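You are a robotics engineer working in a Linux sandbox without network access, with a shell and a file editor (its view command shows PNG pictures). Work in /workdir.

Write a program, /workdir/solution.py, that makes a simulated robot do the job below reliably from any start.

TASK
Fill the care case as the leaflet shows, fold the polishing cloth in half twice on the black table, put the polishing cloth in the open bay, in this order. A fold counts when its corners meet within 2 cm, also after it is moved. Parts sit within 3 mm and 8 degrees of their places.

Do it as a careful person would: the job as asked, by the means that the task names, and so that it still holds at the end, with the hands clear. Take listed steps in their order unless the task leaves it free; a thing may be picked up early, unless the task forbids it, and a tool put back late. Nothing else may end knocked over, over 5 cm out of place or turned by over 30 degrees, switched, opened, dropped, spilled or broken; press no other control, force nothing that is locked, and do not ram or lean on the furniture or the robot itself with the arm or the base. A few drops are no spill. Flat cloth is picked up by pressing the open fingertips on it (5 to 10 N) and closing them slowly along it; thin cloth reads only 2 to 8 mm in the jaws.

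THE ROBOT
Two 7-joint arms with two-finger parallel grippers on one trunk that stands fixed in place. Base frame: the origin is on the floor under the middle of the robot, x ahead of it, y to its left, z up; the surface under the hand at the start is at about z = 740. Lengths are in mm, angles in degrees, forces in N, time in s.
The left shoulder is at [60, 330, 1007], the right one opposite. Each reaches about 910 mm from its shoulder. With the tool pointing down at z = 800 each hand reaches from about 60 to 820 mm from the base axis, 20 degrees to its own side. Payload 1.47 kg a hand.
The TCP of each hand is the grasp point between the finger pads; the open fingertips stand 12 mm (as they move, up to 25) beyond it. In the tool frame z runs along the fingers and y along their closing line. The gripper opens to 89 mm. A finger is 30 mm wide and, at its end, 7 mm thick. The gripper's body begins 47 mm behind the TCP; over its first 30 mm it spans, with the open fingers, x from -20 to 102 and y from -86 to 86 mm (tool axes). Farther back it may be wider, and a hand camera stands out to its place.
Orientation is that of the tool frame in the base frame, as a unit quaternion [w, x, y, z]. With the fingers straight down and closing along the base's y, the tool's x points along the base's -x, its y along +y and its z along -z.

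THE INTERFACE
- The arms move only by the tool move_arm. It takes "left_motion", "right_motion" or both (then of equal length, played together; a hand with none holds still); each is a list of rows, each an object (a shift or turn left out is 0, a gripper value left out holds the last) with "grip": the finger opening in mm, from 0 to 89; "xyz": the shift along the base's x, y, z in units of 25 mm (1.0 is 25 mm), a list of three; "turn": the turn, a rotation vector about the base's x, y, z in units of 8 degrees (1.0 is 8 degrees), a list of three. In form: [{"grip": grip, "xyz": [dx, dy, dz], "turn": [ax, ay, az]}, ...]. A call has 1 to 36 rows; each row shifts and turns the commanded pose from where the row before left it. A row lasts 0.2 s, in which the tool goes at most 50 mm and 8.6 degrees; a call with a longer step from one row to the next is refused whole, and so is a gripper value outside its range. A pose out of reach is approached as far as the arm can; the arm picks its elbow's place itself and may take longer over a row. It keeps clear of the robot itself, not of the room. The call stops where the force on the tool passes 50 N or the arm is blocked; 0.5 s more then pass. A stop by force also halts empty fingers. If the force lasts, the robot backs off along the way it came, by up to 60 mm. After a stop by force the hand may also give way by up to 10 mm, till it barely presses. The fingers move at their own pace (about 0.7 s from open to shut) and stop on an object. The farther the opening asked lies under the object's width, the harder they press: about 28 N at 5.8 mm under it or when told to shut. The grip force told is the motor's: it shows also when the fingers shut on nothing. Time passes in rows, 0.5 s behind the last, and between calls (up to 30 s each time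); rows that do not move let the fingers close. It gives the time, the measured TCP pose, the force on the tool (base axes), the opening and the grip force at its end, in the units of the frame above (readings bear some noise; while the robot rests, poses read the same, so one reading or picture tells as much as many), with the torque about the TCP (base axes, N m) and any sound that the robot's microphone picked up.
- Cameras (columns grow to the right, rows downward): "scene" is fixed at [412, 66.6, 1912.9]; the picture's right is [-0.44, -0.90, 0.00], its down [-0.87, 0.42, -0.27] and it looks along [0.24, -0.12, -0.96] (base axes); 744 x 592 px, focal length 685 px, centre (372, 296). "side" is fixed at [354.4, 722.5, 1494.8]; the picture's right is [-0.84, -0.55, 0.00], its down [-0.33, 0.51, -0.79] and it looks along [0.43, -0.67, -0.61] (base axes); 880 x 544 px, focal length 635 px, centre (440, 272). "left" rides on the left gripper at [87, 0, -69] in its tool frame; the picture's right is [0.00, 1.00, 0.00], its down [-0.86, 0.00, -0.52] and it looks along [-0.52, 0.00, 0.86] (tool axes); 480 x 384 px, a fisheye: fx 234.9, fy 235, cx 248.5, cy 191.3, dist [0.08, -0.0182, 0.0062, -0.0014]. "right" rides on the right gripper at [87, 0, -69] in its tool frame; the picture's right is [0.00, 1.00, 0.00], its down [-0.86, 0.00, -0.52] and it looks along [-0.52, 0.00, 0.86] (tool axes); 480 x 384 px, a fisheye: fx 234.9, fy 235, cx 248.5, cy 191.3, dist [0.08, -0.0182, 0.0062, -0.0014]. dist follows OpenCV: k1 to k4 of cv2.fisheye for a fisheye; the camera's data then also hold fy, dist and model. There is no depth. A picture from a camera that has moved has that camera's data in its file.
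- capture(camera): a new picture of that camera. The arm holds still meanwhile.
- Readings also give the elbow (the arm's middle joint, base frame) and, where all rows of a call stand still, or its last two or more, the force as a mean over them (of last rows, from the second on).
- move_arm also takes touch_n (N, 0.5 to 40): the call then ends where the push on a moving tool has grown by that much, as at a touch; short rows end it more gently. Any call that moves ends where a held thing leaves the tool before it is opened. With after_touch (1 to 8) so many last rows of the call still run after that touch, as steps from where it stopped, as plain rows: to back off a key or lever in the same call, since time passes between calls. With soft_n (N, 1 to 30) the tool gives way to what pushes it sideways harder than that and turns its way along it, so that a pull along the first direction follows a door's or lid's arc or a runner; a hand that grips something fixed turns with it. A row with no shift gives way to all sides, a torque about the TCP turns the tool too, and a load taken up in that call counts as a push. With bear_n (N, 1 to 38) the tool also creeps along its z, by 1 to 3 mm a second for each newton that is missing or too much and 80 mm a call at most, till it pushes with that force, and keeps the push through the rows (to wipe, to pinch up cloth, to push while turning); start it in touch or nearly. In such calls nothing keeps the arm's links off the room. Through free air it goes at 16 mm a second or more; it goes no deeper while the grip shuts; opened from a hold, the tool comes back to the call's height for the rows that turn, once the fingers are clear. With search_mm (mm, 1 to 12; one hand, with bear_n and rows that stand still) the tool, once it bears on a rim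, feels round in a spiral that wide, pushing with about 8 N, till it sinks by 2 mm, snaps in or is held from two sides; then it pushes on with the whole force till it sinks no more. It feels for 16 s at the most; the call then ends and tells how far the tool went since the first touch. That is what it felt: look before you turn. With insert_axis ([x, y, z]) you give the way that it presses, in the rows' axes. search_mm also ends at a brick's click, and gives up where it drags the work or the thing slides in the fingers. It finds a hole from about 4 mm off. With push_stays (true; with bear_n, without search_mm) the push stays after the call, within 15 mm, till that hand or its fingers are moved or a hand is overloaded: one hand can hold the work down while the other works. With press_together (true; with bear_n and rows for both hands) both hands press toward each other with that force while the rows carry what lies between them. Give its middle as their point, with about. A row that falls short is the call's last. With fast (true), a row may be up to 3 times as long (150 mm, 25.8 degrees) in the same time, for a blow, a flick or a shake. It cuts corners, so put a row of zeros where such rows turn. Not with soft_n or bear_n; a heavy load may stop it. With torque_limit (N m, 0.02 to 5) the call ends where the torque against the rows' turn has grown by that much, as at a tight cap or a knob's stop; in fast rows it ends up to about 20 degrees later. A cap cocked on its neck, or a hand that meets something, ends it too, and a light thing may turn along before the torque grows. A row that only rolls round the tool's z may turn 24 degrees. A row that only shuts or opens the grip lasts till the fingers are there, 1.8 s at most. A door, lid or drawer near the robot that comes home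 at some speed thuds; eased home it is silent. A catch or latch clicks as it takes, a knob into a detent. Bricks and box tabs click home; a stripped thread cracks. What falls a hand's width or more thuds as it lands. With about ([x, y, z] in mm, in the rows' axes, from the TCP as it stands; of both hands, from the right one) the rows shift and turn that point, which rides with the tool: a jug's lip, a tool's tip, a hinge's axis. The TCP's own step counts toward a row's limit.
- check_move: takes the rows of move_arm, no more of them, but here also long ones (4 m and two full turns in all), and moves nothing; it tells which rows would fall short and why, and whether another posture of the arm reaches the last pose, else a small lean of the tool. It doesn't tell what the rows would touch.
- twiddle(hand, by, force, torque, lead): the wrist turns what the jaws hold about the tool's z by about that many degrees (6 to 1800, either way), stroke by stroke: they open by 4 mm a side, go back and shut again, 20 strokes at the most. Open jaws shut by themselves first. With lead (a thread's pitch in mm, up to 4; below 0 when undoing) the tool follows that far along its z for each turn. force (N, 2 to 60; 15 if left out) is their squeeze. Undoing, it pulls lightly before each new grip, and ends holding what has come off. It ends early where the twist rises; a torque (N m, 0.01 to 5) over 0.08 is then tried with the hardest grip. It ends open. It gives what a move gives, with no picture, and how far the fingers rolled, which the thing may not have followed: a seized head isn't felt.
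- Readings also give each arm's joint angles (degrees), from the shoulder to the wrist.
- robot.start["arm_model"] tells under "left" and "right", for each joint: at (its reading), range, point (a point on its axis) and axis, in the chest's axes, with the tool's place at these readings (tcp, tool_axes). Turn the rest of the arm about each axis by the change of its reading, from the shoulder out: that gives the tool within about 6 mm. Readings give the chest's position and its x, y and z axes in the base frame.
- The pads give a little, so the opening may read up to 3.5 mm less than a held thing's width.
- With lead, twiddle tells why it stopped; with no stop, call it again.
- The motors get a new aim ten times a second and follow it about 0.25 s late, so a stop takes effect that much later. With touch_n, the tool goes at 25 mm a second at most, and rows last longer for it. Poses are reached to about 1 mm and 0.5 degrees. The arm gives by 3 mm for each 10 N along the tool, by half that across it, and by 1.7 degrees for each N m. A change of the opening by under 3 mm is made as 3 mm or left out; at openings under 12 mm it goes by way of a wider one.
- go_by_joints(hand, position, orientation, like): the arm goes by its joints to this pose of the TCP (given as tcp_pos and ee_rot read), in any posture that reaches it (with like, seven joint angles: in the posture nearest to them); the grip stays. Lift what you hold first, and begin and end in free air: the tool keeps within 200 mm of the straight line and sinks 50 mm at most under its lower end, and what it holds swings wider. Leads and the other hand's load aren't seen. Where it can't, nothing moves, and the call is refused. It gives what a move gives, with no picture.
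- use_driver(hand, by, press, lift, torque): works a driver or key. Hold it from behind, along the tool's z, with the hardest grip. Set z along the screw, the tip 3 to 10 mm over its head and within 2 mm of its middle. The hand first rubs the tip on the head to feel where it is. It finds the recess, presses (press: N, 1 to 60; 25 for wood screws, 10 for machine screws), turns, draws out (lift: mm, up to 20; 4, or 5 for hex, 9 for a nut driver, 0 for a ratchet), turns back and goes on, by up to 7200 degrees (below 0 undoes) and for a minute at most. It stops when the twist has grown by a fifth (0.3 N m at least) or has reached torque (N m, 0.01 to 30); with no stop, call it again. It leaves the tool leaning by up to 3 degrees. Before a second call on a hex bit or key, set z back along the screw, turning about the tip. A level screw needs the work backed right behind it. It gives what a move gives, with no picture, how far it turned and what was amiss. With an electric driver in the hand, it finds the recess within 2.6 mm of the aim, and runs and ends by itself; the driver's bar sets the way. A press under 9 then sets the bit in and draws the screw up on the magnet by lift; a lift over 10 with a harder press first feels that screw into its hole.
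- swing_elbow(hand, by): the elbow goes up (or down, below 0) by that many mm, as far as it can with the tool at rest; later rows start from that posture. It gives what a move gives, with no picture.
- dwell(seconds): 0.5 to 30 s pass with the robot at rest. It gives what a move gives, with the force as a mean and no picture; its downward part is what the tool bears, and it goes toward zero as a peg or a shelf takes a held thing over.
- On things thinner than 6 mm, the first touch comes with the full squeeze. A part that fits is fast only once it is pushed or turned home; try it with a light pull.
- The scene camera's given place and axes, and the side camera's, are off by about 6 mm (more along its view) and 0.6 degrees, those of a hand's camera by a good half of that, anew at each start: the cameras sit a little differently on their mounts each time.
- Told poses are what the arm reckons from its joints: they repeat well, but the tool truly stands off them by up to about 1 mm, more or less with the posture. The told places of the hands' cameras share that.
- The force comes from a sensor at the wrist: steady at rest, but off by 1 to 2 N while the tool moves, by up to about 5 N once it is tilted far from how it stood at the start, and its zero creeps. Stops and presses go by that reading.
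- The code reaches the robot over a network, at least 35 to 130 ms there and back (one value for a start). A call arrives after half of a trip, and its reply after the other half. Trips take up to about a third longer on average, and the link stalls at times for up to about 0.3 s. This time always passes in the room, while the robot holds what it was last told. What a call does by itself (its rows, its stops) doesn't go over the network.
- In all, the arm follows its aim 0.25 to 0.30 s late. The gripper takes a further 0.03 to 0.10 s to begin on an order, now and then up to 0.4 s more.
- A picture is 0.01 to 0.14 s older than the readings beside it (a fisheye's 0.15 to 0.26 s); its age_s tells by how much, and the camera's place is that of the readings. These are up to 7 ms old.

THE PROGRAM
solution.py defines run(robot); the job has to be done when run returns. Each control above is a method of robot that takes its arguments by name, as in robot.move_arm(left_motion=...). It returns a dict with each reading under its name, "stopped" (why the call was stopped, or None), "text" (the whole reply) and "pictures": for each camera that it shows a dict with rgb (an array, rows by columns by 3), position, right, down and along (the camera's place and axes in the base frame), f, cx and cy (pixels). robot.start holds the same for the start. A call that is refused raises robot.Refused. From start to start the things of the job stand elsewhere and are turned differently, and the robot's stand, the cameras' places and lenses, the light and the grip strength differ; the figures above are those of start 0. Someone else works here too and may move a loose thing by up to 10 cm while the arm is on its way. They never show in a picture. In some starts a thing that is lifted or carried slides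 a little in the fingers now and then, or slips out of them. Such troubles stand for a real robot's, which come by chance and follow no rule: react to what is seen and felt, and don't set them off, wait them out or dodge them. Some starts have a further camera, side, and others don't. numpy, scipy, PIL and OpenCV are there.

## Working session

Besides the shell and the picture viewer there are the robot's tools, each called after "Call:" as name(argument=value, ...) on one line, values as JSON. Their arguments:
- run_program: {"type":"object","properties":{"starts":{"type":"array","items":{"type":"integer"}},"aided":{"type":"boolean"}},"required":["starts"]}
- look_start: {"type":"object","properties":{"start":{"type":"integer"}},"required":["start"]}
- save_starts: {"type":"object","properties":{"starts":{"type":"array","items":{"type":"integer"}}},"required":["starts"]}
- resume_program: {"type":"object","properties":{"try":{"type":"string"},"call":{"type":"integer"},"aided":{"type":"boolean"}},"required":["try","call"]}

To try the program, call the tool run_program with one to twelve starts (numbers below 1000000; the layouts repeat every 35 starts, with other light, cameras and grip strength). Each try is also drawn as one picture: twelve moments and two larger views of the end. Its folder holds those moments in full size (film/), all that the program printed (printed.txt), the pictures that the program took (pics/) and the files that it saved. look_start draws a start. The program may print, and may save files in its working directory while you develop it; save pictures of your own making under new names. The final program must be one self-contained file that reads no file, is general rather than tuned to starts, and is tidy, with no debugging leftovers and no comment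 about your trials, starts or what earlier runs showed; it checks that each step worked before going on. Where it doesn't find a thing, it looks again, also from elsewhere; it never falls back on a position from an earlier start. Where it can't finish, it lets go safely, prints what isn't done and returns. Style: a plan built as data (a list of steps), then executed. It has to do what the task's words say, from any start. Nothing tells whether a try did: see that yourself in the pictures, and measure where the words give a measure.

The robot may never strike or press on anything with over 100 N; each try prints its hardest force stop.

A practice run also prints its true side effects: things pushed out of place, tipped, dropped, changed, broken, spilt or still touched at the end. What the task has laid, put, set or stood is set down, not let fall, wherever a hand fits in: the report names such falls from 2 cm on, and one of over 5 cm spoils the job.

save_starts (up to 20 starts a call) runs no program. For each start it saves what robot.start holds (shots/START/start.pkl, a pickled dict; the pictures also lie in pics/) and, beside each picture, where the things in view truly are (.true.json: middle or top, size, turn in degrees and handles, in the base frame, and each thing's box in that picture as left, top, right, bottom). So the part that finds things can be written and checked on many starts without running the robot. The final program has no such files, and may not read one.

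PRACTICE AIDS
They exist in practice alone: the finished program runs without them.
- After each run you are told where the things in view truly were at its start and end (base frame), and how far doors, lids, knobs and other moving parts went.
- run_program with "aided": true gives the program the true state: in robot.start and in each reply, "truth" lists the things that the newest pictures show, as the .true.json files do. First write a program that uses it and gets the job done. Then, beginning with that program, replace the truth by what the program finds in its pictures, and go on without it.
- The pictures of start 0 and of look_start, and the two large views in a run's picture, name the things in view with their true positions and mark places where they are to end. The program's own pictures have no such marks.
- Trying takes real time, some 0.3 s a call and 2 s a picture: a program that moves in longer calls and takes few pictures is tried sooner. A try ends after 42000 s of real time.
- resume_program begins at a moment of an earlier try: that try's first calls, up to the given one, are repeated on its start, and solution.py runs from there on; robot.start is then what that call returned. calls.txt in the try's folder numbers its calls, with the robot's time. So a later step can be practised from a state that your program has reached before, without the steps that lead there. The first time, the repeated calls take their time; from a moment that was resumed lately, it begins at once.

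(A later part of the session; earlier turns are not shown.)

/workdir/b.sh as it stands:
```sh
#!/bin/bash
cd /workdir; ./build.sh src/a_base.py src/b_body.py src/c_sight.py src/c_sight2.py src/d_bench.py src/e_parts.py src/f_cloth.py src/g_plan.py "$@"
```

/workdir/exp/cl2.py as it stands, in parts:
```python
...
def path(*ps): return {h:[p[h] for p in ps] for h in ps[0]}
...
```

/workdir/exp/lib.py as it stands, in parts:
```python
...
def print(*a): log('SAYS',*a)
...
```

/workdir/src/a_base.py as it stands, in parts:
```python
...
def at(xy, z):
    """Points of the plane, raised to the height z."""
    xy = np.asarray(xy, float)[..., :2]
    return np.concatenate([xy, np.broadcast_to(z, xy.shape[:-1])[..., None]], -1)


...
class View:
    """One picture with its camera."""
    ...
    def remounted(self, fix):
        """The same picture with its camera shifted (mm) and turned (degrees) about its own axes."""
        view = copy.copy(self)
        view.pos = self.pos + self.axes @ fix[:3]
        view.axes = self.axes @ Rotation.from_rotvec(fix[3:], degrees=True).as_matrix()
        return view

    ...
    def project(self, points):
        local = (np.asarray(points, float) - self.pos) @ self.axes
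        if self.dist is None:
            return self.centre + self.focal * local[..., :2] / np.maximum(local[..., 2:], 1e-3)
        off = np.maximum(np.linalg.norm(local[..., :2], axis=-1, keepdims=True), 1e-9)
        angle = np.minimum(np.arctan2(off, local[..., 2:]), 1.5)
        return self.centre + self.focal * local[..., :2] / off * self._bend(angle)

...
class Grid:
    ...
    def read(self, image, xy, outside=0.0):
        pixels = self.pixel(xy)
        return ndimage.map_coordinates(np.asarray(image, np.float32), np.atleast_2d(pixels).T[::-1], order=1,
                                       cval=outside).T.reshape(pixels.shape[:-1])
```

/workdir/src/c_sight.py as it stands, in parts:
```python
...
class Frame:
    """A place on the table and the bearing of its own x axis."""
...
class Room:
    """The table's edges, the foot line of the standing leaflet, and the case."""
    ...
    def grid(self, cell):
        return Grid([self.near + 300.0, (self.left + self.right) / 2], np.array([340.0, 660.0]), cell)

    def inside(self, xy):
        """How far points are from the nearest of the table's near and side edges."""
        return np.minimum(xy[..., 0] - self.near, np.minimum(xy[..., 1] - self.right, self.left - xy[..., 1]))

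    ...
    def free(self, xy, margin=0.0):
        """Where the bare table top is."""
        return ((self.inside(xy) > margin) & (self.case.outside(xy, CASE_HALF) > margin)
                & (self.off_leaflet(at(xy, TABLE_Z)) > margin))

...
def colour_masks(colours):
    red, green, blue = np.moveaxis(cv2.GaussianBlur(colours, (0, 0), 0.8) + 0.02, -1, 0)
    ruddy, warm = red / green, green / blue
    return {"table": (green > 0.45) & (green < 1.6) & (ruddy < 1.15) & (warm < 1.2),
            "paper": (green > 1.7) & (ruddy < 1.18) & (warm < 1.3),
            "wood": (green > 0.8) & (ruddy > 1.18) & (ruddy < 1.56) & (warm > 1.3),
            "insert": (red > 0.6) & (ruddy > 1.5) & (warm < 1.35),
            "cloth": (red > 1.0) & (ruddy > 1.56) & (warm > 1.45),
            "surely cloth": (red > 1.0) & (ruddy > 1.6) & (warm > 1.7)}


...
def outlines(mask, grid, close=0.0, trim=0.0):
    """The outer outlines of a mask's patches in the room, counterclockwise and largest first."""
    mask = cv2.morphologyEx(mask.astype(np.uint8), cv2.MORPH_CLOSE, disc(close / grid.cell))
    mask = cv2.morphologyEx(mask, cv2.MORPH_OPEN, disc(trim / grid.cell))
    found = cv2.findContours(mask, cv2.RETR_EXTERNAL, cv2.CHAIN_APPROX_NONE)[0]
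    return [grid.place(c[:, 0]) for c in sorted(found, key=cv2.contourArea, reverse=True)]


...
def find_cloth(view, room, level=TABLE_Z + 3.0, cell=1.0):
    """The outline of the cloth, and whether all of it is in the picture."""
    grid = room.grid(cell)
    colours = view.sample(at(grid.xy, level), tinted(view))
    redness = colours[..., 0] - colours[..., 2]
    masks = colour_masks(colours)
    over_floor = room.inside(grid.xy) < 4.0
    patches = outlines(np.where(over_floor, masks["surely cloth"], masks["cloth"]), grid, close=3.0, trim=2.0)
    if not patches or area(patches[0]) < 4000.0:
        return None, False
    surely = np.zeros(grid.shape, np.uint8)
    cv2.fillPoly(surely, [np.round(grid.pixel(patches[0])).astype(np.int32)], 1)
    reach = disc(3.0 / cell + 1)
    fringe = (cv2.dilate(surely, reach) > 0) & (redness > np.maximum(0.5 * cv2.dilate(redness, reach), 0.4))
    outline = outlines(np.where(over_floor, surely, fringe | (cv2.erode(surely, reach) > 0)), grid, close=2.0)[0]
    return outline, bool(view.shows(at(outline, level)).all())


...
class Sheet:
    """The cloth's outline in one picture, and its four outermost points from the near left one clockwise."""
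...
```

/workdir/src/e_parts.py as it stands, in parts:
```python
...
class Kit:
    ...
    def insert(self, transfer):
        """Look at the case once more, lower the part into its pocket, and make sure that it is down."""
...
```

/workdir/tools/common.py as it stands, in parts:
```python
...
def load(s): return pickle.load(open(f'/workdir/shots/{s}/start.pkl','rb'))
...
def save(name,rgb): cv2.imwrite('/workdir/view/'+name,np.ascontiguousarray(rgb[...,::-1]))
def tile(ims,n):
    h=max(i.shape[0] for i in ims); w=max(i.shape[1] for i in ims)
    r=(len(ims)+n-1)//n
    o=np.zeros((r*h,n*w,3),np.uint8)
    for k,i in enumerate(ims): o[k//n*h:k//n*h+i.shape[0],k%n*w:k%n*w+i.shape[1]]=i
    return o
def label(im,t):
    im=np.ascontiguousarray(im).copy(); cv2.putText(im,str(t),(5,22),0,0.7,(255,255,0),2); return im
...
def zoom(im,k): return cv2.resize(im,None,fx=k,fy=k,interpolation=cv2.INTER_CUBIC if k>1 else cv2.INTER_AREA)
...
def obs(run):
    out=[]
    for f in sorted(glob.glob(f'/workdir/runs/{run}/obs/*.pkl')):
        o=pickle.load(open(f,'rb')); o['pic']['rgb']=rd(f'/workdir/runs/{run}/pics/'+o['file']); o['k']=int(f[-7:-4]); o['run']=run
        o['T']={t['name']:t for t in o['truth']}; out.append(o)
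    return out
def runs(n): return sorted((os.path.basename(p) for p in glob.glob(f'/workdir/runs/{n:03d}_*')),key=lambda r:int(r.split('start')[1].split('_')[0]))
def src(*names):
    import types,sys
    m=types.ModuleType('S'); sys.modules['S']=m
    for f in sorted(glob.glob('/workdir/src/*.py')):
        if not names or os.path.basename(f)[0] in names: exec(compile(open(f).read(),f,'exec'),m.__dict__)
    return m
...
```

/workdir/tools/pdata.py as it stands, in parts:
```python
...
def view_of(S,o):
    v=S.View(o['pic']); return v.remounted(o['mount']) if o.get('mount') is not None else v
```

View /workdir/view/a.png

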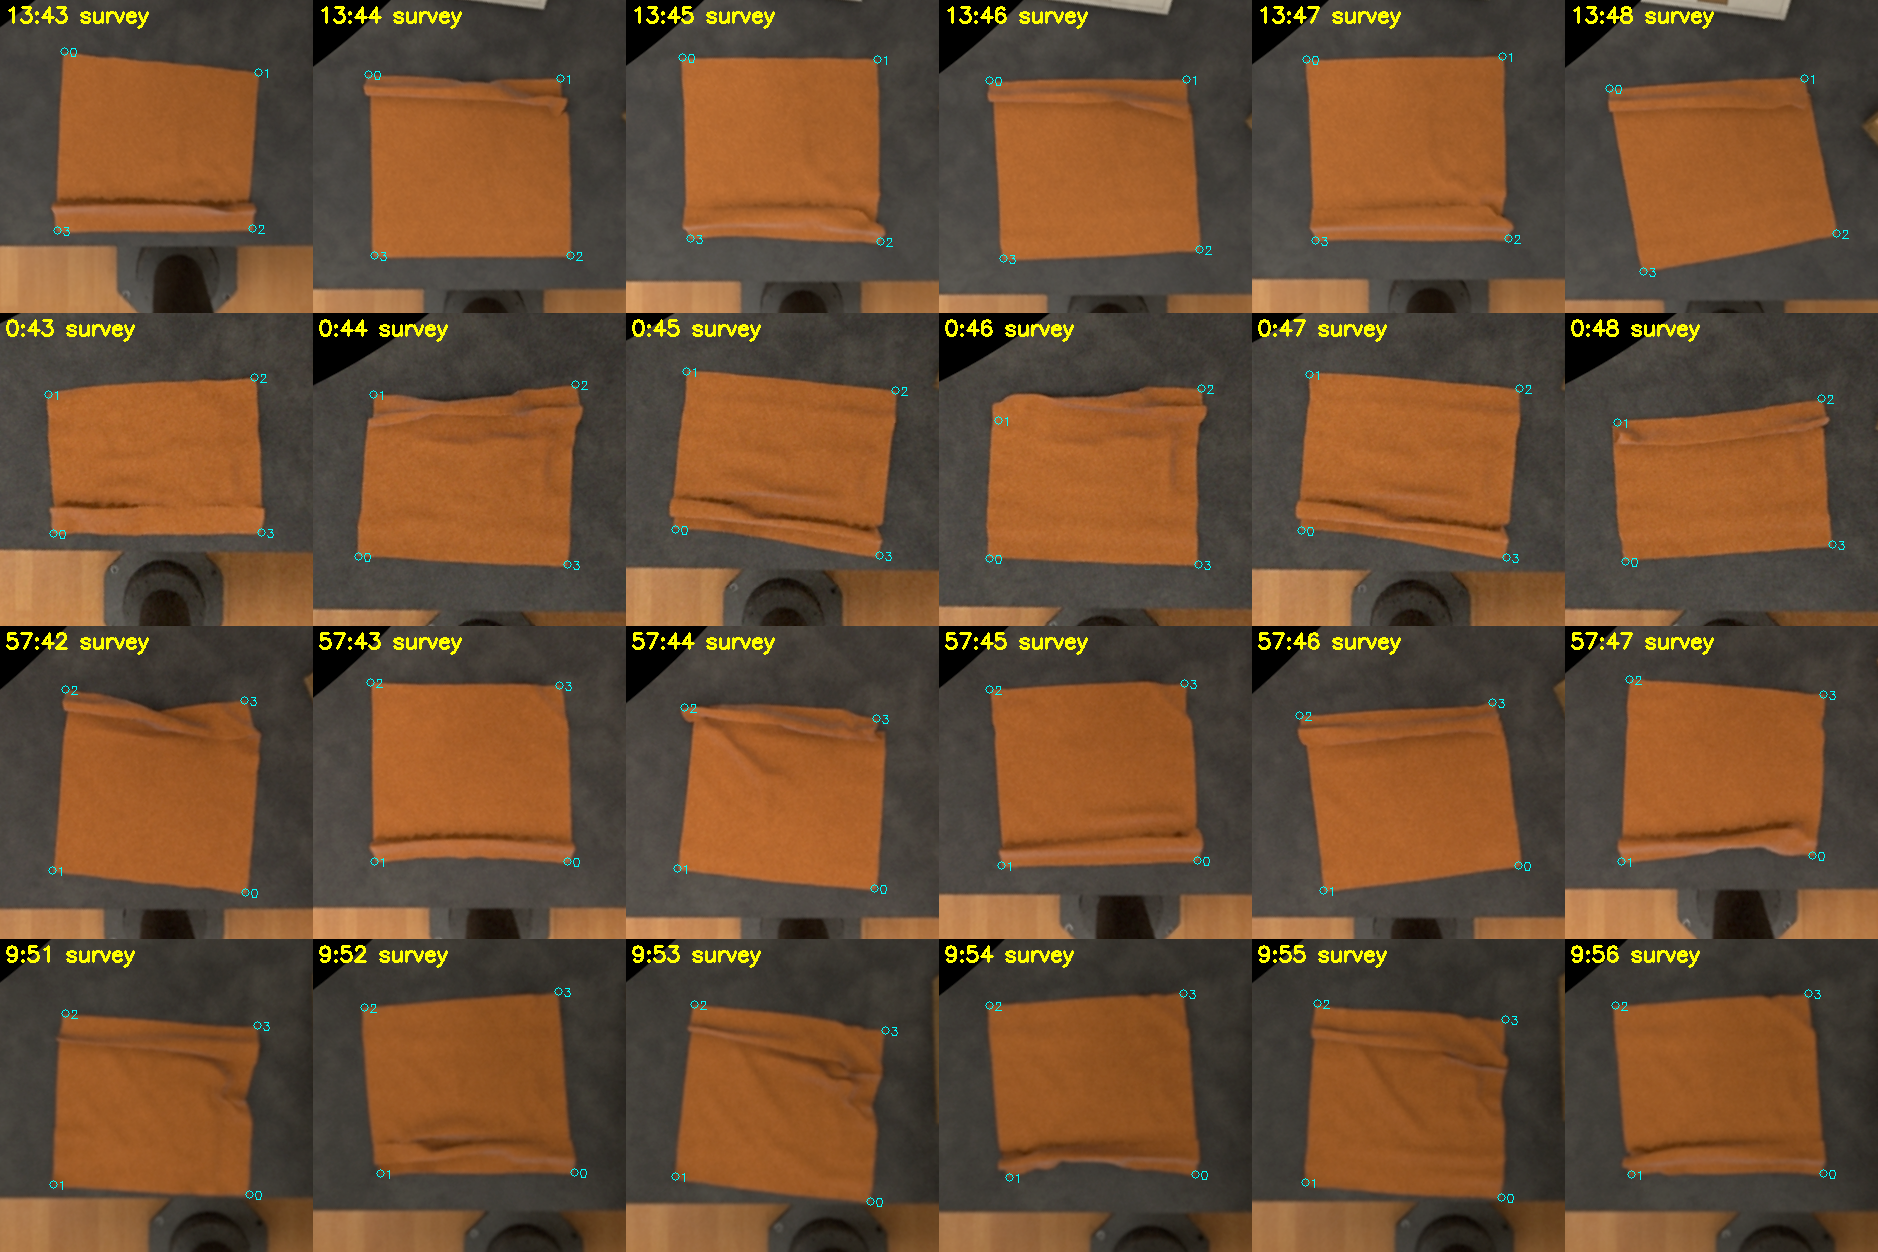

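```bash
cd /workdir/tools; cat common.py | sed -n 1,60p; cat > v7.py <<'EOF'
from common import *
import sys,re
S=src()
def room_of(o):
    T={t['name']:t for t in o['truth']}; tb=T['black table']['top']; c=T['care case']
    r=S.Room(tb[0]-355-3,tb[1]-645,tb[1]+645); r.case=S.Frame(np.array(c['centre'][:2]),c['yaw']); return r
if __name__=='__main__':
  n=int(sys.argv[1]); ims=[]
  for s in sys.argv[2:]:
    s,k=s.split(':')
    for o in obs(f'{n:03d}_start{s}'):
        if o['k'] in map(int,k.split(',')):
            v=view_of(S,o) if 'view_of' in globals() else S.View(o['pic']).remounted(o['mount'])
            out,_=S.find_cloth(v,room_of(o),744.)
            im=cv2.resize(v.rgb,None,fx=2,fy=2,interpolation=cv2.INTER_CUBIC).copy()
            for p in (v.project(S.at(out,744.))*2)[::2]: cv2.circle(im,(int(p[0]),int(p[1])),0,(0,255,255),1)
            ims.append(im[:640,150:850])
  save('a.png',tile(ims,3))
EOF
cd /workdir; for s in 27 17 1 49 57; do echo $s; grep -B40 -E "^SEEN.*(162|203|171|205|169)\] 0.(5|2)|^FAR" runs/023_start$s/log.txt | grep -E "  pic|^SEEN|^FAR" | grep -B1 -E "(162|203|171|205|169)\] 0.(5|2)|^FAR" | cut -c1-60; done
```

```text
import pickle, json, glob, os, numpy as np, cv2
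def load(s): return pickle.load(open(f'/workdir/shots/{s}/start.pkl','rb'))
def truth(s):
    out={}
    for f in sorted(glob.glob(f'/workdir/shots/{s}/pics/*.true.json')):
        for t in json.load(open(f))['things']: out.setdefault(t['name'],t)
    return out
def save(name,rgb): cv2.imwrite('/workdir/view/'+name,np.ascontiguousarray(rgb[...,::-1]))
def tile(ims,n):
    h=max(i.shape[0] for i in ims); w=max(i.shape[1] for i in ims)
    r=(len(ims)+n-1)//n
    o=np.zeros((r*h,n*w,3),np.uint8)
    for k,i in enumerate(ims): o[k//n*h:k//n*h+i.shape[0],k%n*w:k%n*w+i.shape[1]]=i
    return o
def label(im,t):
    im=np.ascontiguousarray(im).copy(); cv2.putText(im,str(t),(5,22),0,0.7,(255,255,0),2); return im
def pics(run,pat='*'):
    return sorted(f for f in glob.glob(f'/workdir/runs/{run}/pics/{pat}.png'))
def rd(f): return cv2.imread(f)[...,::-1].copy()
def pic(f):
    p=json.load(open(f[:-4]+'.json')); p['rgb']=rd(f); return p
def zoom(im,k): return cv2.resize(im,None,fx=k,fy=k,interpolation=cv2.INTER_CUBIC if k>1 else cv2.INTER_AREA)
def nm(f): return os.path.basename(f)[:-4]
def obs(run):
    out=[]
    for f in sorted(glob.glob(f'/workdir/runs/{run}/obs/*.pkl')):
        o=pickle.load(open(f,'rb')); o['pic']['rgb']=rd(f'/workdir/runs/{run}/pics/'+o['file']); o['k']=int(f[-7:-4]); o['run']=run
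        o['T']={t['name']:t for t in o['truth']}; out.append(o)
    return out
def runs(n): return sorted((os.path.basename(p) for p in glob.glob(f'/workdir/runs/{n:03d}_*')),key=lambda r:int(r.split('start')[1].split('_')[0]))
def src(*names):
    import types,sys
    m=types.ModuleType('S'); sys.modules['S']=m
    for f in sorted(glob.glob('/workdir/src/*.py')):
        if not names or os.path.basename(f)[0] in names: exec(compile(open(f).read(),f,'exec'),m.__dict__)
    return m
def top(S,o,half=220,cell=1.0,z=743,centre=None,mark=True,gamma=.8):
    v=S.View(o['pic']); c=o['T'].get('polishing cloth')
    if o.get('mount') is not None: v=v.remounted(o['mount'])
    g=S.Grid(centre if centre is not None else c['centre'],half,cell)
    im=v.sample(S.at(g.xy,z)); im=((im/255.)**gamma*255).astype(np.uint8)
    if mark and c:
        for i,p in enumerate(c['own_corners']):
            u=g.pixel(v.on_level(v.project(p),z)).astype(int); cv2.circle(im,tuple(u.tolist()),4,(0,255,255),1); cv2.putText(im,str(i),tuple((u+5).tolist()),0,.4,(0,255,255))
    return label(im,f"{o['run'].split('start')[1]}:{o['k']} {o['tag']}")
27
  pic 50 right survey
SEEN [290, 153, 283, 162] 0.5 true [294, 3, 292, 6, 297, 289
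--
  pic 59 right survey
SEEN [286, 154, 322, 203] 0.5 true [292, 2, 291, 5, 294, 289
17
  pic 55 right survey
SEEN [291, 154, 303, 171] 0.5 true [288, 12, 290, 7, 294, 28
1
  pic 52 right survey
SEEN [289, 153, 291, 171] 0.5 true [291, 7, 286, 11, 297, 28
--
  pic 59 right survey
SEEN [156, 141, 203, 171] 0.29 true [233, 150, 79, 138, 194,
49
  pic 45 right far_end
FAR [[570.0, 88.7], [595.1, -77.9]] [[588.0, 80.0, 741.0], [
--
  pic 48 right survey
SEEN [140, 158, 163, 205] 0.27 true [24, 14, 6, 9, 12, 18] o
57
  pic 55 right far_end
FAR [[549.2, 77.4], [551.3, -78.3]] [[550.0, 77.0, 741.0], [
--
  pic 58 right survey
SEEN [142, 153, 137, 169] 0.25 true [15, 7, 2, 8, 10, 8] ope
```

```bash
cd /workdir/tools; python3 v7.py 23 27:50,59 17:55 49:45,48 57:58
```

```text
(no output)
```

View /workdir/view/a.png

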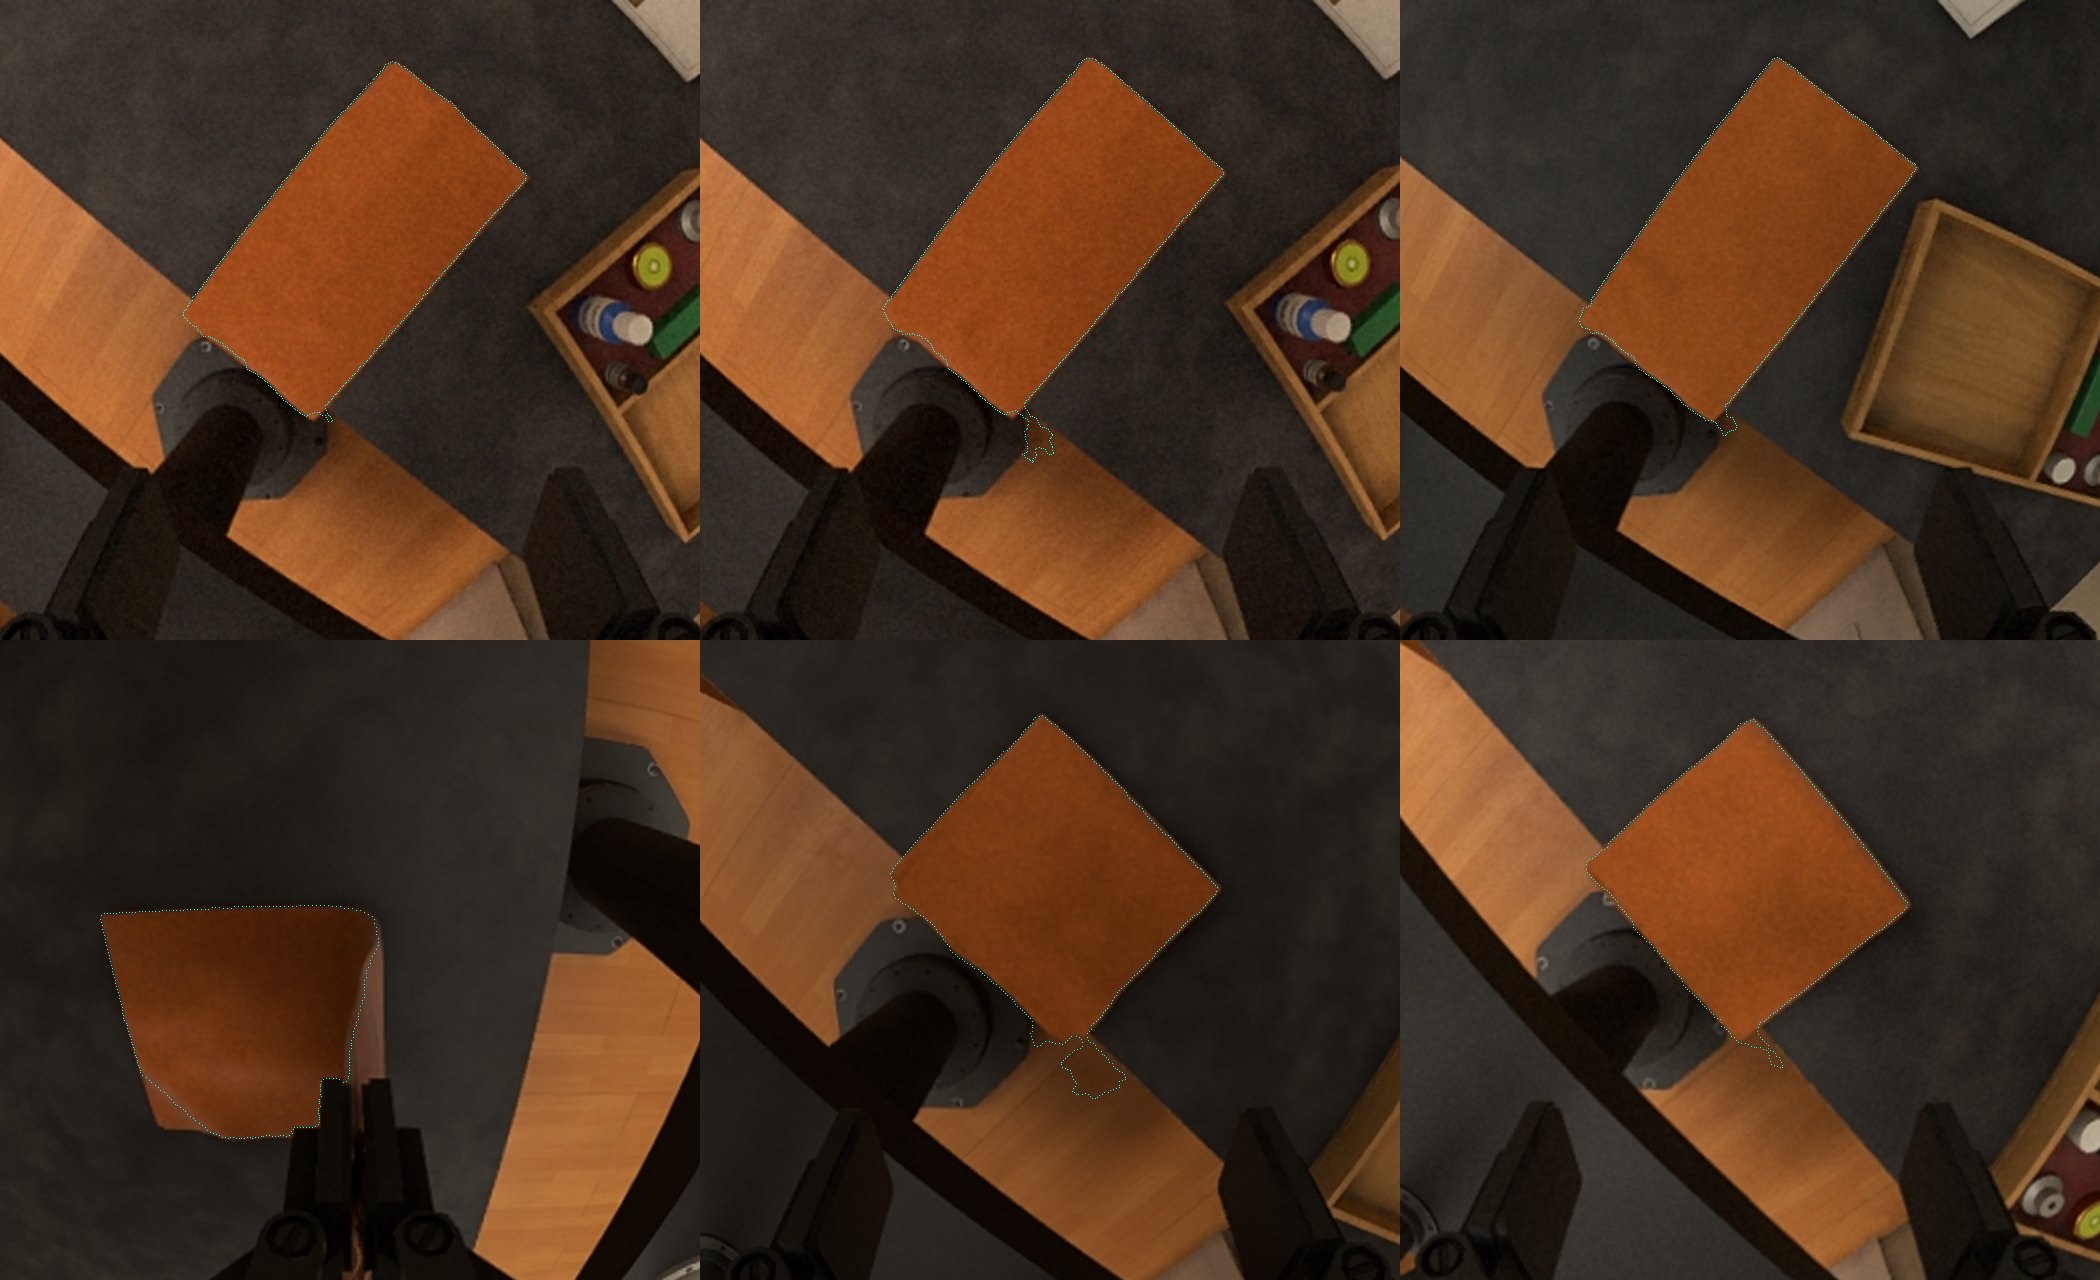

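```bash
cd /workdir; ls tools; cat tools/t_lane.py; grep -A8 "^OVERHANGS" runs/023_start3/log.txt | cut -c1-330 | tail -9; grep -A4 "^CLAMP" runs/023_start3/log.txt | cut -c1-500; python3 - <<'EOF'
import sys; sys.path.insert(0,'/workdir/tools')
from common import *
s=load(0); np.set_printoptions(precision=2,suppress=True)
for k,v in s['arm_model']['left'].items(): print(k,np.array(v).tolist())
EOF
```

```text
brief.sh
common.py
dry.py
kin.py
lays.py
mk_pd.py
mock.py
pdata.py
show.py
st_pd.py
sum.sh
t_case.py
t_choose.py
t_cloth.py
t_corner.py
t_crops.py
t_dbg.py
t_edge.py
t_fall.py
t_first.py
t_kit.py
t_lane.py
t_m.py
t_parts.py
t_parts2.py
t_room.py
t_sp.py
t_sp2.py
t_v.py
v1.py
v2.py
v3.py
v4.py
v5.py
v6.py
v7.py
from mock import *
import types
S=types.ModuleType('S'); sys.modules['S']=S; exec(compile(open('/workdir/solution.py').read().split('import time, sys, os')[0],'src/sol','exec'),S.__dict__)
for n in range(35):
    M,W=bench(S,n)
    W.things['bottle']=W.room.case.to_room(A([[-70+17*np.cos(a),130+17*np.sin(a),z] for a in np.arange(0,6.3,.5) for z in range(780,847,11)]))
    C=S.Cloth(W); lf=W.room.leaflet
    print(n,round(W.room.near),'lane',round(C.lane),'mid',C.middle.round(),'bay',C.bay.xy.round(),round(C.bay.yaw),'leaf',lf.xy.round(),lf.yaw)
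OVERHANGS [[-16, 82], [282, 78], [280, -79], [-17, -78]] near 292.1
  [717.2 r2596] clamp r [316.4,200.9,887.6] y90 l12 F[0.1,-0.7,1.3] g88.8 J[48,26,23,99,-26,55,-7]  [[274, 262, 743], [567, 264, 744], [575, 261, 741], [285, 261, 741]] 0.52
  [719.0 r2601] clamp r [297.9,200.6,773.4] y90 l20 F[0.2,-0.3,2.0] g88.8 J[57,35,15,106,-43,42,12]  [[274, 262, 743], [567, 264, 744], [575, 261, 741], [285, 261, 741]] 0.52
  [721.3 r2615] work r [305.6,200.6,771.3] y90 l20 F[0.2,-0.8,2.0] g56.7 J[56,35,15,105,-43,41,12]  [[274, 260, 750], [567, 264, 744], [575, 261, 741], [284, 259, 745]] 0.51
  [723.9 r2641] work r [279.7,201.1,770.8] y90 l20 F[1.6,-0.8,6.1] g3.6 J[58,34,15,107,-44,41,15]  [[275, 261, 767], [558, 264, 744], [566, 261, 741], [278, 259, 754]] 0.5
CLAMP (1, 20.0) {'right': ([201, 90], 3.6)} [[-17, 77, 27], [266, 80, 4], [274, 77, 1], [-14, 75, 14]]
  [724.8 r2656] quarter r [271.7,200.8,771.1] y90 l20 F[2.0,-0.7,5.6] g3.6 J[59,34,16,108,-44,42,16] right hand out of reach, approached as far as the arm can: row 2 (row 2: the arm would meet the other arm; short by 11.0 mm and 0.0 degrees) [[266, 261, 767], [550, 264, 744], [558, 261, 741], [270, 259, 755]] 0.5
SAYS fold the cloth again: an arm fell short of its aim
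  [726.0 r2669] let_go r [270.5,201.0,768.0] y90 l20 F[0.4,-0.5,2.1] g44.4 J[59,34,16,108,-44,42,16]  [[257, 259, 729], [550, 264, 744], [558, 261, 741], [269, 260, 731]] 0.51
CLAMP (1, 20.0) {'right': ([201, 90], 3.6)} [[-17, 77, 27], [266, 80, 4], [274, 77, 1], [-14, 75, 14]]
  [724.8 r2656] quarter r [271.7,200.8,771.1] y90 l20 F[2.0,-0.7,5.6] g3.6 J[59,34,16,108,-44,42,16] right hand out of reach, approached as far as the arm can: row 2 (row 2: the arm would meet the other arm; short by 11.0 mm and 0.0 degrees) [[266, 261, 767], [550, 264, 744], [558, 261, 741], [270, 259, 755]] 0.5
SAYS fold the cloth again: an arm fell short of its aim
  [726.0 r2669] let_go r [270.5,201.0,768.0] y90 l20 F[0.4,-0.5,2.1] g44.4 J[59,34,16,108,-44,42,16]  [[257, 259, 729], [550, 264, 744], [558, 261, 741], [269, 260, 731]] 0.51
  [728.7 r2690] rise l [329.1,569.6,978.5] y30 l0 F[-0.3,0.3,-0.7] g26.1 J[-45,-22,3,136,2,65,-13] r [270.1,200.5,885.7] y90 l20 F[0.2,-0.7,1.9] g44.4 J[118,29,-50,108,4,46,-19]  [[263, 261, 722], [550, 264, 744], [558, 261, 741], [271, 261, 727]] 0.49
at [41.02, -9.29, -13.05, 119.1, -2.24, 70.03, -151.04]
range [[-175.0, 175.0], [-116.0, 118.0], [-175.0, 175.0], [-3.0, 181.0], [-175.0, 175.0], [-95.0, 178.0], [-175.0, 175.0]]
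point [[60.0, 330.0, 0.0], [60.0, 330.0, 0.0], [24.3, 361.1, 289.2], [70.2, 336.9, 297.4], [376.6, 171.2, 252.9], [376.6, 171.2, 252.9], [443.0, 134.6, 155.8]]
axis [[0.0, 0.0, -1.0], [0.6563, 0.7545, 0.0], [0.1219, -0.106, -0.9869], [0.4712, 0.8813, -0.0365], [-0.8226, 0.454, 0.3424], [0.4832, 0.8755, 0.0002], [0.0008, -0.0006, 1.0]]
slides [False, False, False, False, False, False, False]
tcp [442.9, 134.7, 6.0]
tool_axes [[-1.0, -0.0012, 0.0008], [-0.0012, 1.0, 0.0006], [-0.0008, 0.0006, -1.0]]
```

```bash
cd /workdir; grep -A16 "^OVERHANGS" runs/023_start57/log.txt | grep -E "clamp|quarter" | head -14 | sed -e 's/F\[[^]]*\]//g' | cut -c1-330
```

```text
  [874.1 r4162] clamp l [316.3,58.8,890.0] y90 l12  g88.8 J[-6,-31,57,150,25,42,121] r [314.6,-60.9,887.6] y-90 l12  g88.8 J[-27,-63,72,146,59,65,96]  [[572, 75, 741], [276, 79, 739], [274, 79, 740], [569, 77, 743]] 0.51
  [875.9 r4167] clamp l [292.1,59.4,784.3] y90 l32  g88.8 J[-24,-34,102,164,27,3,144] r [290.3,-60.8,782.3] y-90 l32  g88.8 J[-14,-75,103,157,88,40,105]  [[572, 75, 741], [276, 79, 739], [274, 79, 740], [569, 77, 743]] 0.51
  [882.9 r4239] quarter l [273.6,59.2,771.4] y90 l20  g2.9 J[-27,-21,96,163,16,8,145] r [271.7,-60.4,769.1] y-90 l20  g2.9 J[-17,-78,98,156,88,56,100]  [[550, 77, 741], [275, 75, 765], [275, 76, 770], [547, 79, 743]] 0.48
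  [886.7 r4298] quarter l [406.2,59.2,899.8] y90 l3  g2.9 J[-28,-6,66,132,5,48,125] r [403.9,-61.0,898.2] y-90 l3  g2.9 J[-54,-48,81,129,52,68,90]  [[550, 77, 741], [406, 75, 893], [407, 76, 897], [547, 79, 743]] 0.28
  [890.3 r4363] quarter l [521.1,59.5,777.3] y93 l20  g2.9 J[-7,50,45,90,-24,70,136] r [525.7,-61.0,775.3] y-87 l20  g2.9 J[-112,-61,119,87,55,86,84]  [[544, 80, 741], [518, 75, 771], [520, 76, 774], [542, 81, 744]] 0.27
  [891.3 r4377] unclamp l [521.2,59.4,777.3] y93 l20  g25.7 J[-7,50,45,90,-24,70,136] r [525.7,-61.0,775.2] y-87 l20  g25.7 J[-112,-61,119,86,55,87,84]  [[545, 80, 741], [529, 76, 770], [530, 77, 770], [543, 80, 743]] 0.27
  [892.7 r4393] unclamp l [545.8,58.9,825.6] y93 l20  g25.7 J[-6,50,46,82,-23,79,134] r [550.0,-60.4,823.4] y-87 l20  g25.7 J[-116,-60,118,78,52,94,86]  [[545, 80, 741], [538, 78, 747], [544, 78, 744], [543, 81, 742]] 0.27
  [947.6 r4691] clamp r [316.1,-40.6,887.5] y90 l12  g88.8 J[-72,24,126,146,-40,48,-8]  [[273, -73, 734], [280, -73, 747], [274, -73, 744], [274, -74, 742]] 0.26
  [949.4 r4695] clamp r [291.2,-40.3,782.4] y90 l32  g88.8 J[-75,-2,133,154,-77,26,40]  [[273, -73, 734], [280, -73, 747], [274, -73, 744], [274, -74, 742]] 0.26
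  [967.6 r4921] unclamp r [523.7,-285.9,781.8] y23 l20  g25.7 J[-42,29,56,129,-64,49,36]  [[492, -285, 769], [493, -294, 780], [490, -288, 776], [489, -288, 773]] 0.21
  [969.0 r4931] unclamp r [514.7,-264.5,829.9] y23 l20  g25.7 J[-47,22,65,130,-54,52,31]  [[490, -277, 749], [487, -283, 760], [487, -278, 755], [486, -277, 752]] 0.22
```

```bash
cd /workdir/tools; cat > v8.py <<'EOF'
from common import *
import sys
S=src(); ims=[]
n=int(sys.argv[1])
for s in sys.argv[2:]:
    O=obs(f'{n:03d}_start{s}'); o=O[-1]
    im=o['pic']['rgb']; im=((im/255.)**.8*255).astype(np.uint8)
    ims.append(label(zoom(im[:330,60:420],1.4),f'{s}'))
save('a.png',tile(ims,4))
EOF
python3 v8.py 23 21 57 13 18; cd ..; grep -A12 "^CLAMP" runs/023_start57/log.txt | tail -12 | sed -e 's/F\[[^]]*\]//g; s/J\[[^]]*\]//' | cut -c1-220; ls runs/023_start57/film
```

```text
  [957.0 r4769] stow r [372.7,-40.5,905.4] y90 l12  g4.3   [[362, -67, 897], [383, -69, 903], [381, -70, 906], [375, -73, 903]] 0.11
  [962.0 r4850] stow r [602.8,-469.5,961.0] y23 l20  g4.3   [[575, -479, 954], [580, -491, 960], [578, -489, 962], [572, -484, 958]] 0.11
  [966.6 r4910] stow r [523.9,-285.8,782.4] y23 l20  g4.3   [[496, -295, 776], [500, -306, 781], [498, -304, 783], [492, -297, 778]] 0.2
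  [967.6 r4921] unclamp r [523.7,-285.9,781.8] y23 l20  g25.7   [[492, -285, 769], [493, -294, 780], [490, -288, 776], [489, -288, 773]] 0.21
  [969.0 r4931] unclamp r [514.7,-264.5,829.9] y23 l20  g25.7   [[490, -277, 749], [487, -283, 760], [487, -278, 755], [486, -277, 752]] 0.22
  [970.4 r4934] rise r [514.7,-264.3,885.4] y23 l20  g25.7   [[490, -277, 749], [487, -283, 760], [487, -278, 755], [486, -277, 752]] 0.22
DID put the cloth in the bay t970 r4934
  [971.6 r4936] rise r [514.1,-263.9,901.2] y23 l20  g25.7   [[490, -277, 749], [487, -283, 760], [487, -278, 755], [486, -277, 752]] 0.22
  [973.6 r4940] look_from r [517.7,-319.0,963.0] y2 l15  g88.8   [[490, -277, 749], [487, -283, 760], [487, -278, 755], [486, -277, 752]] 0.22
  pic 60 right survey
SEEN [121, 125, 141, 145] 0.22 true [13, 7, 3, 5, 7, 10] open 0.22 top 783.0 t974 r4941
Q rel [[2, 2, -5], [0, -4, 6], [0, 1, 1], [-2, 2, -2]] max 13
00_0s.png
01_33s.png
02_77s.png
03_118s.png
04_170s.png
05_246s.png
06_308s.png
07_410s.png
08_578s.png
09_720s.png
10_843s.png
11_980s.png
```

View /workdir/view/a.png

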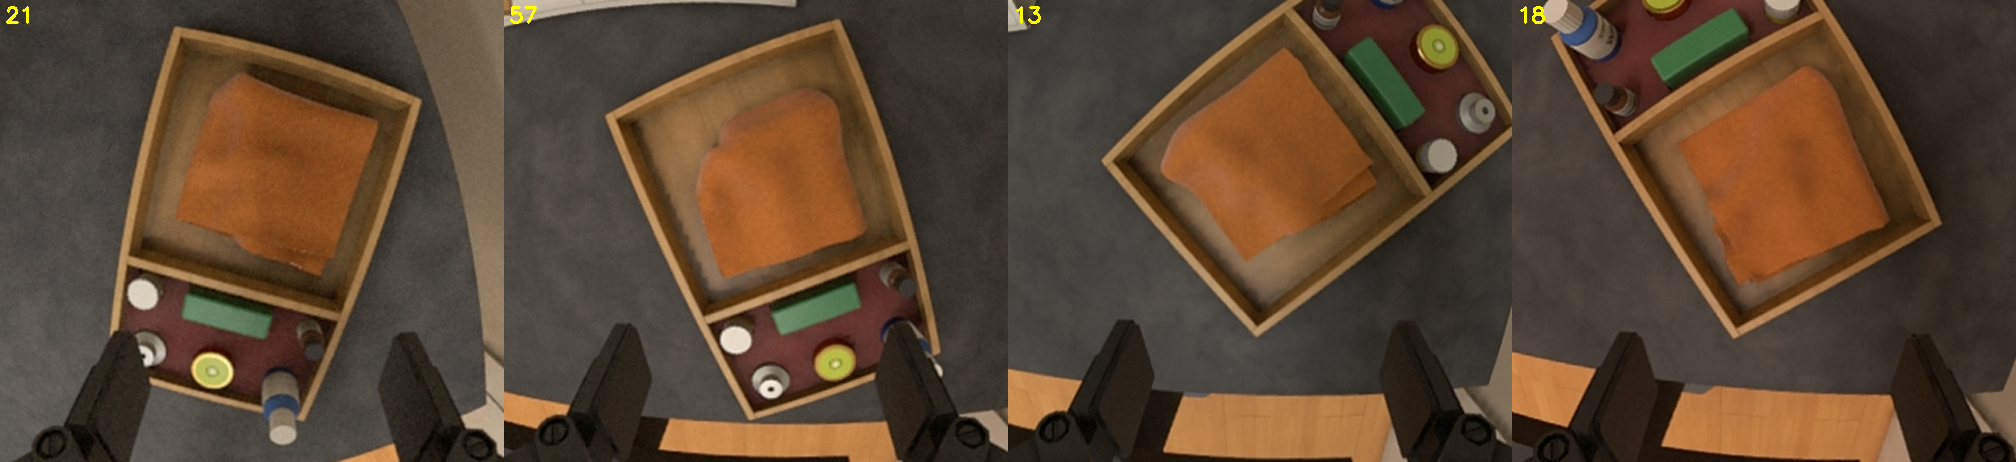

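```bash
cd /workdir
python3 - <<'EOF'
p='src/c_sight.py'; s=open(p).read()
def rep(a,b,n=1):
    global s
    assert s.count(a)==n,(a,s.count(a)); s=s.replace(a,b)
rep('''            "surely cloth":''','''            "sheen": (red > 1.5) & (ruddy > 1.3) & (warm < 1.5),
            "surely cloth":''')
rep('''    over_floor = room.inside(grid.xy) < 4.0
    patches = outlines(np.where(over_floor, masks["surely cloth"], masks["cloth"]), grid, close=3.0, trim=2.0)
''','''    ahead, over_floor = grid.xy[:, 0, 0] - room.near, room.inside(grid.xy) < 4.0
    on_table = masks["cloth"] | masks["sheen"] & room.free(grid.xy, 14.0)
    overhang = masks["surely cloth"] & on_table[(ahead > 6.0) & (ahead < 12.0)].all(0)
    patches = outlines(np.where(over_floor, overhang, on_table), grid, close=3.0, trim=2.0)
''')
open(p,'w').write(s)
EOF
cd tools; python3 v7.py 23 27:50,59 17:55 49:45,48 57:58
cat > t_shear.py <<'EOF'
from v7 import *
import sys
norm=np.linalg.norm
for r in runs(23):
    for o in obs(r):
        c=o['T'].get('polishing cloth')
        if o['tag']=='survey' and c['lies_open']>.985:
            v=S.View(o['pic']).remounted(o['mount']); out,_=S.find_cloth(v,room_of(o),743.); sh=S.Sheet(v,out)
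            C=np.array(c['own_corners'])[:,:2]; C=C[[np.argmin(norm(C-t,axis=1)) for t in sh.tips]]
            D=lambda P:round(norm(P[0]-P[2])-norm(P[1]-P[3]),1)
            print(r[9:],o['k'],'true',D(C),'vert',D(sh.vertices),'tips',D(sh.tips),(sh.sides-norm(C-np.roll(C,-1,0),axis=1)).round(),round(sh.frame.yaw),(sh.tips-C).mean(0).round(1))
EOF
python3 t_shear.py
```

```text
1 48 true -16.2 vert -12.9 tips -16.5 [-3. -2. -4. -3.] -3 [-0.2  0.8]
1 49 true -15.0 vert -10.2 tips -13.3 [-3. -2. -3. -5.] -3 [-1.   1.2]
3 48 true -10.4 vert -5.9 tips -8.9 [-1. -1. -1. -4.] 9 [-0.2  0.8]
3 49 true -16.1 vert -7.4 tips -14.3 [-3. -3. -1. -1.] 8 [0.  2.2]
3 50 true -13.0 vert -9.1 tips -12.5 [-2. -2. -3. -2.] 7 [0.8 1. ]
9 60 true -7.6 vert -1.8 tips -2.3 [ 0. -3. -2. -1.] -4 [-1.   3.5]
13 53 true -1.1 vert -1.3 tips -0.8 [-3. -4. -2. -3.] 2 [-1.8  1.2]
17 52 true -10.5 vert -11.6 tips -7.1 [-2. -1. -0. -2.] 0 [-1.   0.8]
18 63 true -9.0 vert -0.9 tips -7.3 [-1. -2. -6. -2.] 3 [-1.8  0. ]
18 64 true -12.2 vert -6.2 tips -10.3 [ 1. -6. -2. -0.] 2 [-0.8  1. ]
21 43 true -18.0 vert -13.9 tips -16.8 [-3. -1. -3. -3.] 5 [0.5 1. ]
21 44 true -7.9 vert -4.6 tips -7.1 [-3. -2. -2. -4.] 5 [0.2 0.5]
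27 46 true -0.6 vert -6.1 tips 0.2 [-2. -4. -2. -3.] 0 [0.  1.2]
27 47 true -3.1 vert -5.7 tips -2.3 [-2. -3. -4. -2.] 1 [1.  0.8]
27 56 true -3.0 vert -4.3 tips -2.0 [-4. -2. -3. -4.] 1 [0.8 0.5]
49 39 true -17.1 vert -11.0 tips -15.1 [-4. -2. -3. -4.] -1 [-0.8  0.5]
49 40 true -10.1 vert -5.8 tips -8.9 [-4. -3. -3. -4.] 0 [-1.2  0.2]
49 41 true -9.4 vert -4.8 tips -7.5 [-4. -3. -4. -4.] 0 [-1.   0.2]
57 51 true -1.2 vert -2.9 tips -1.9 [-2. -2. -4. -3.] 4 [-0.5 -1.8]
```

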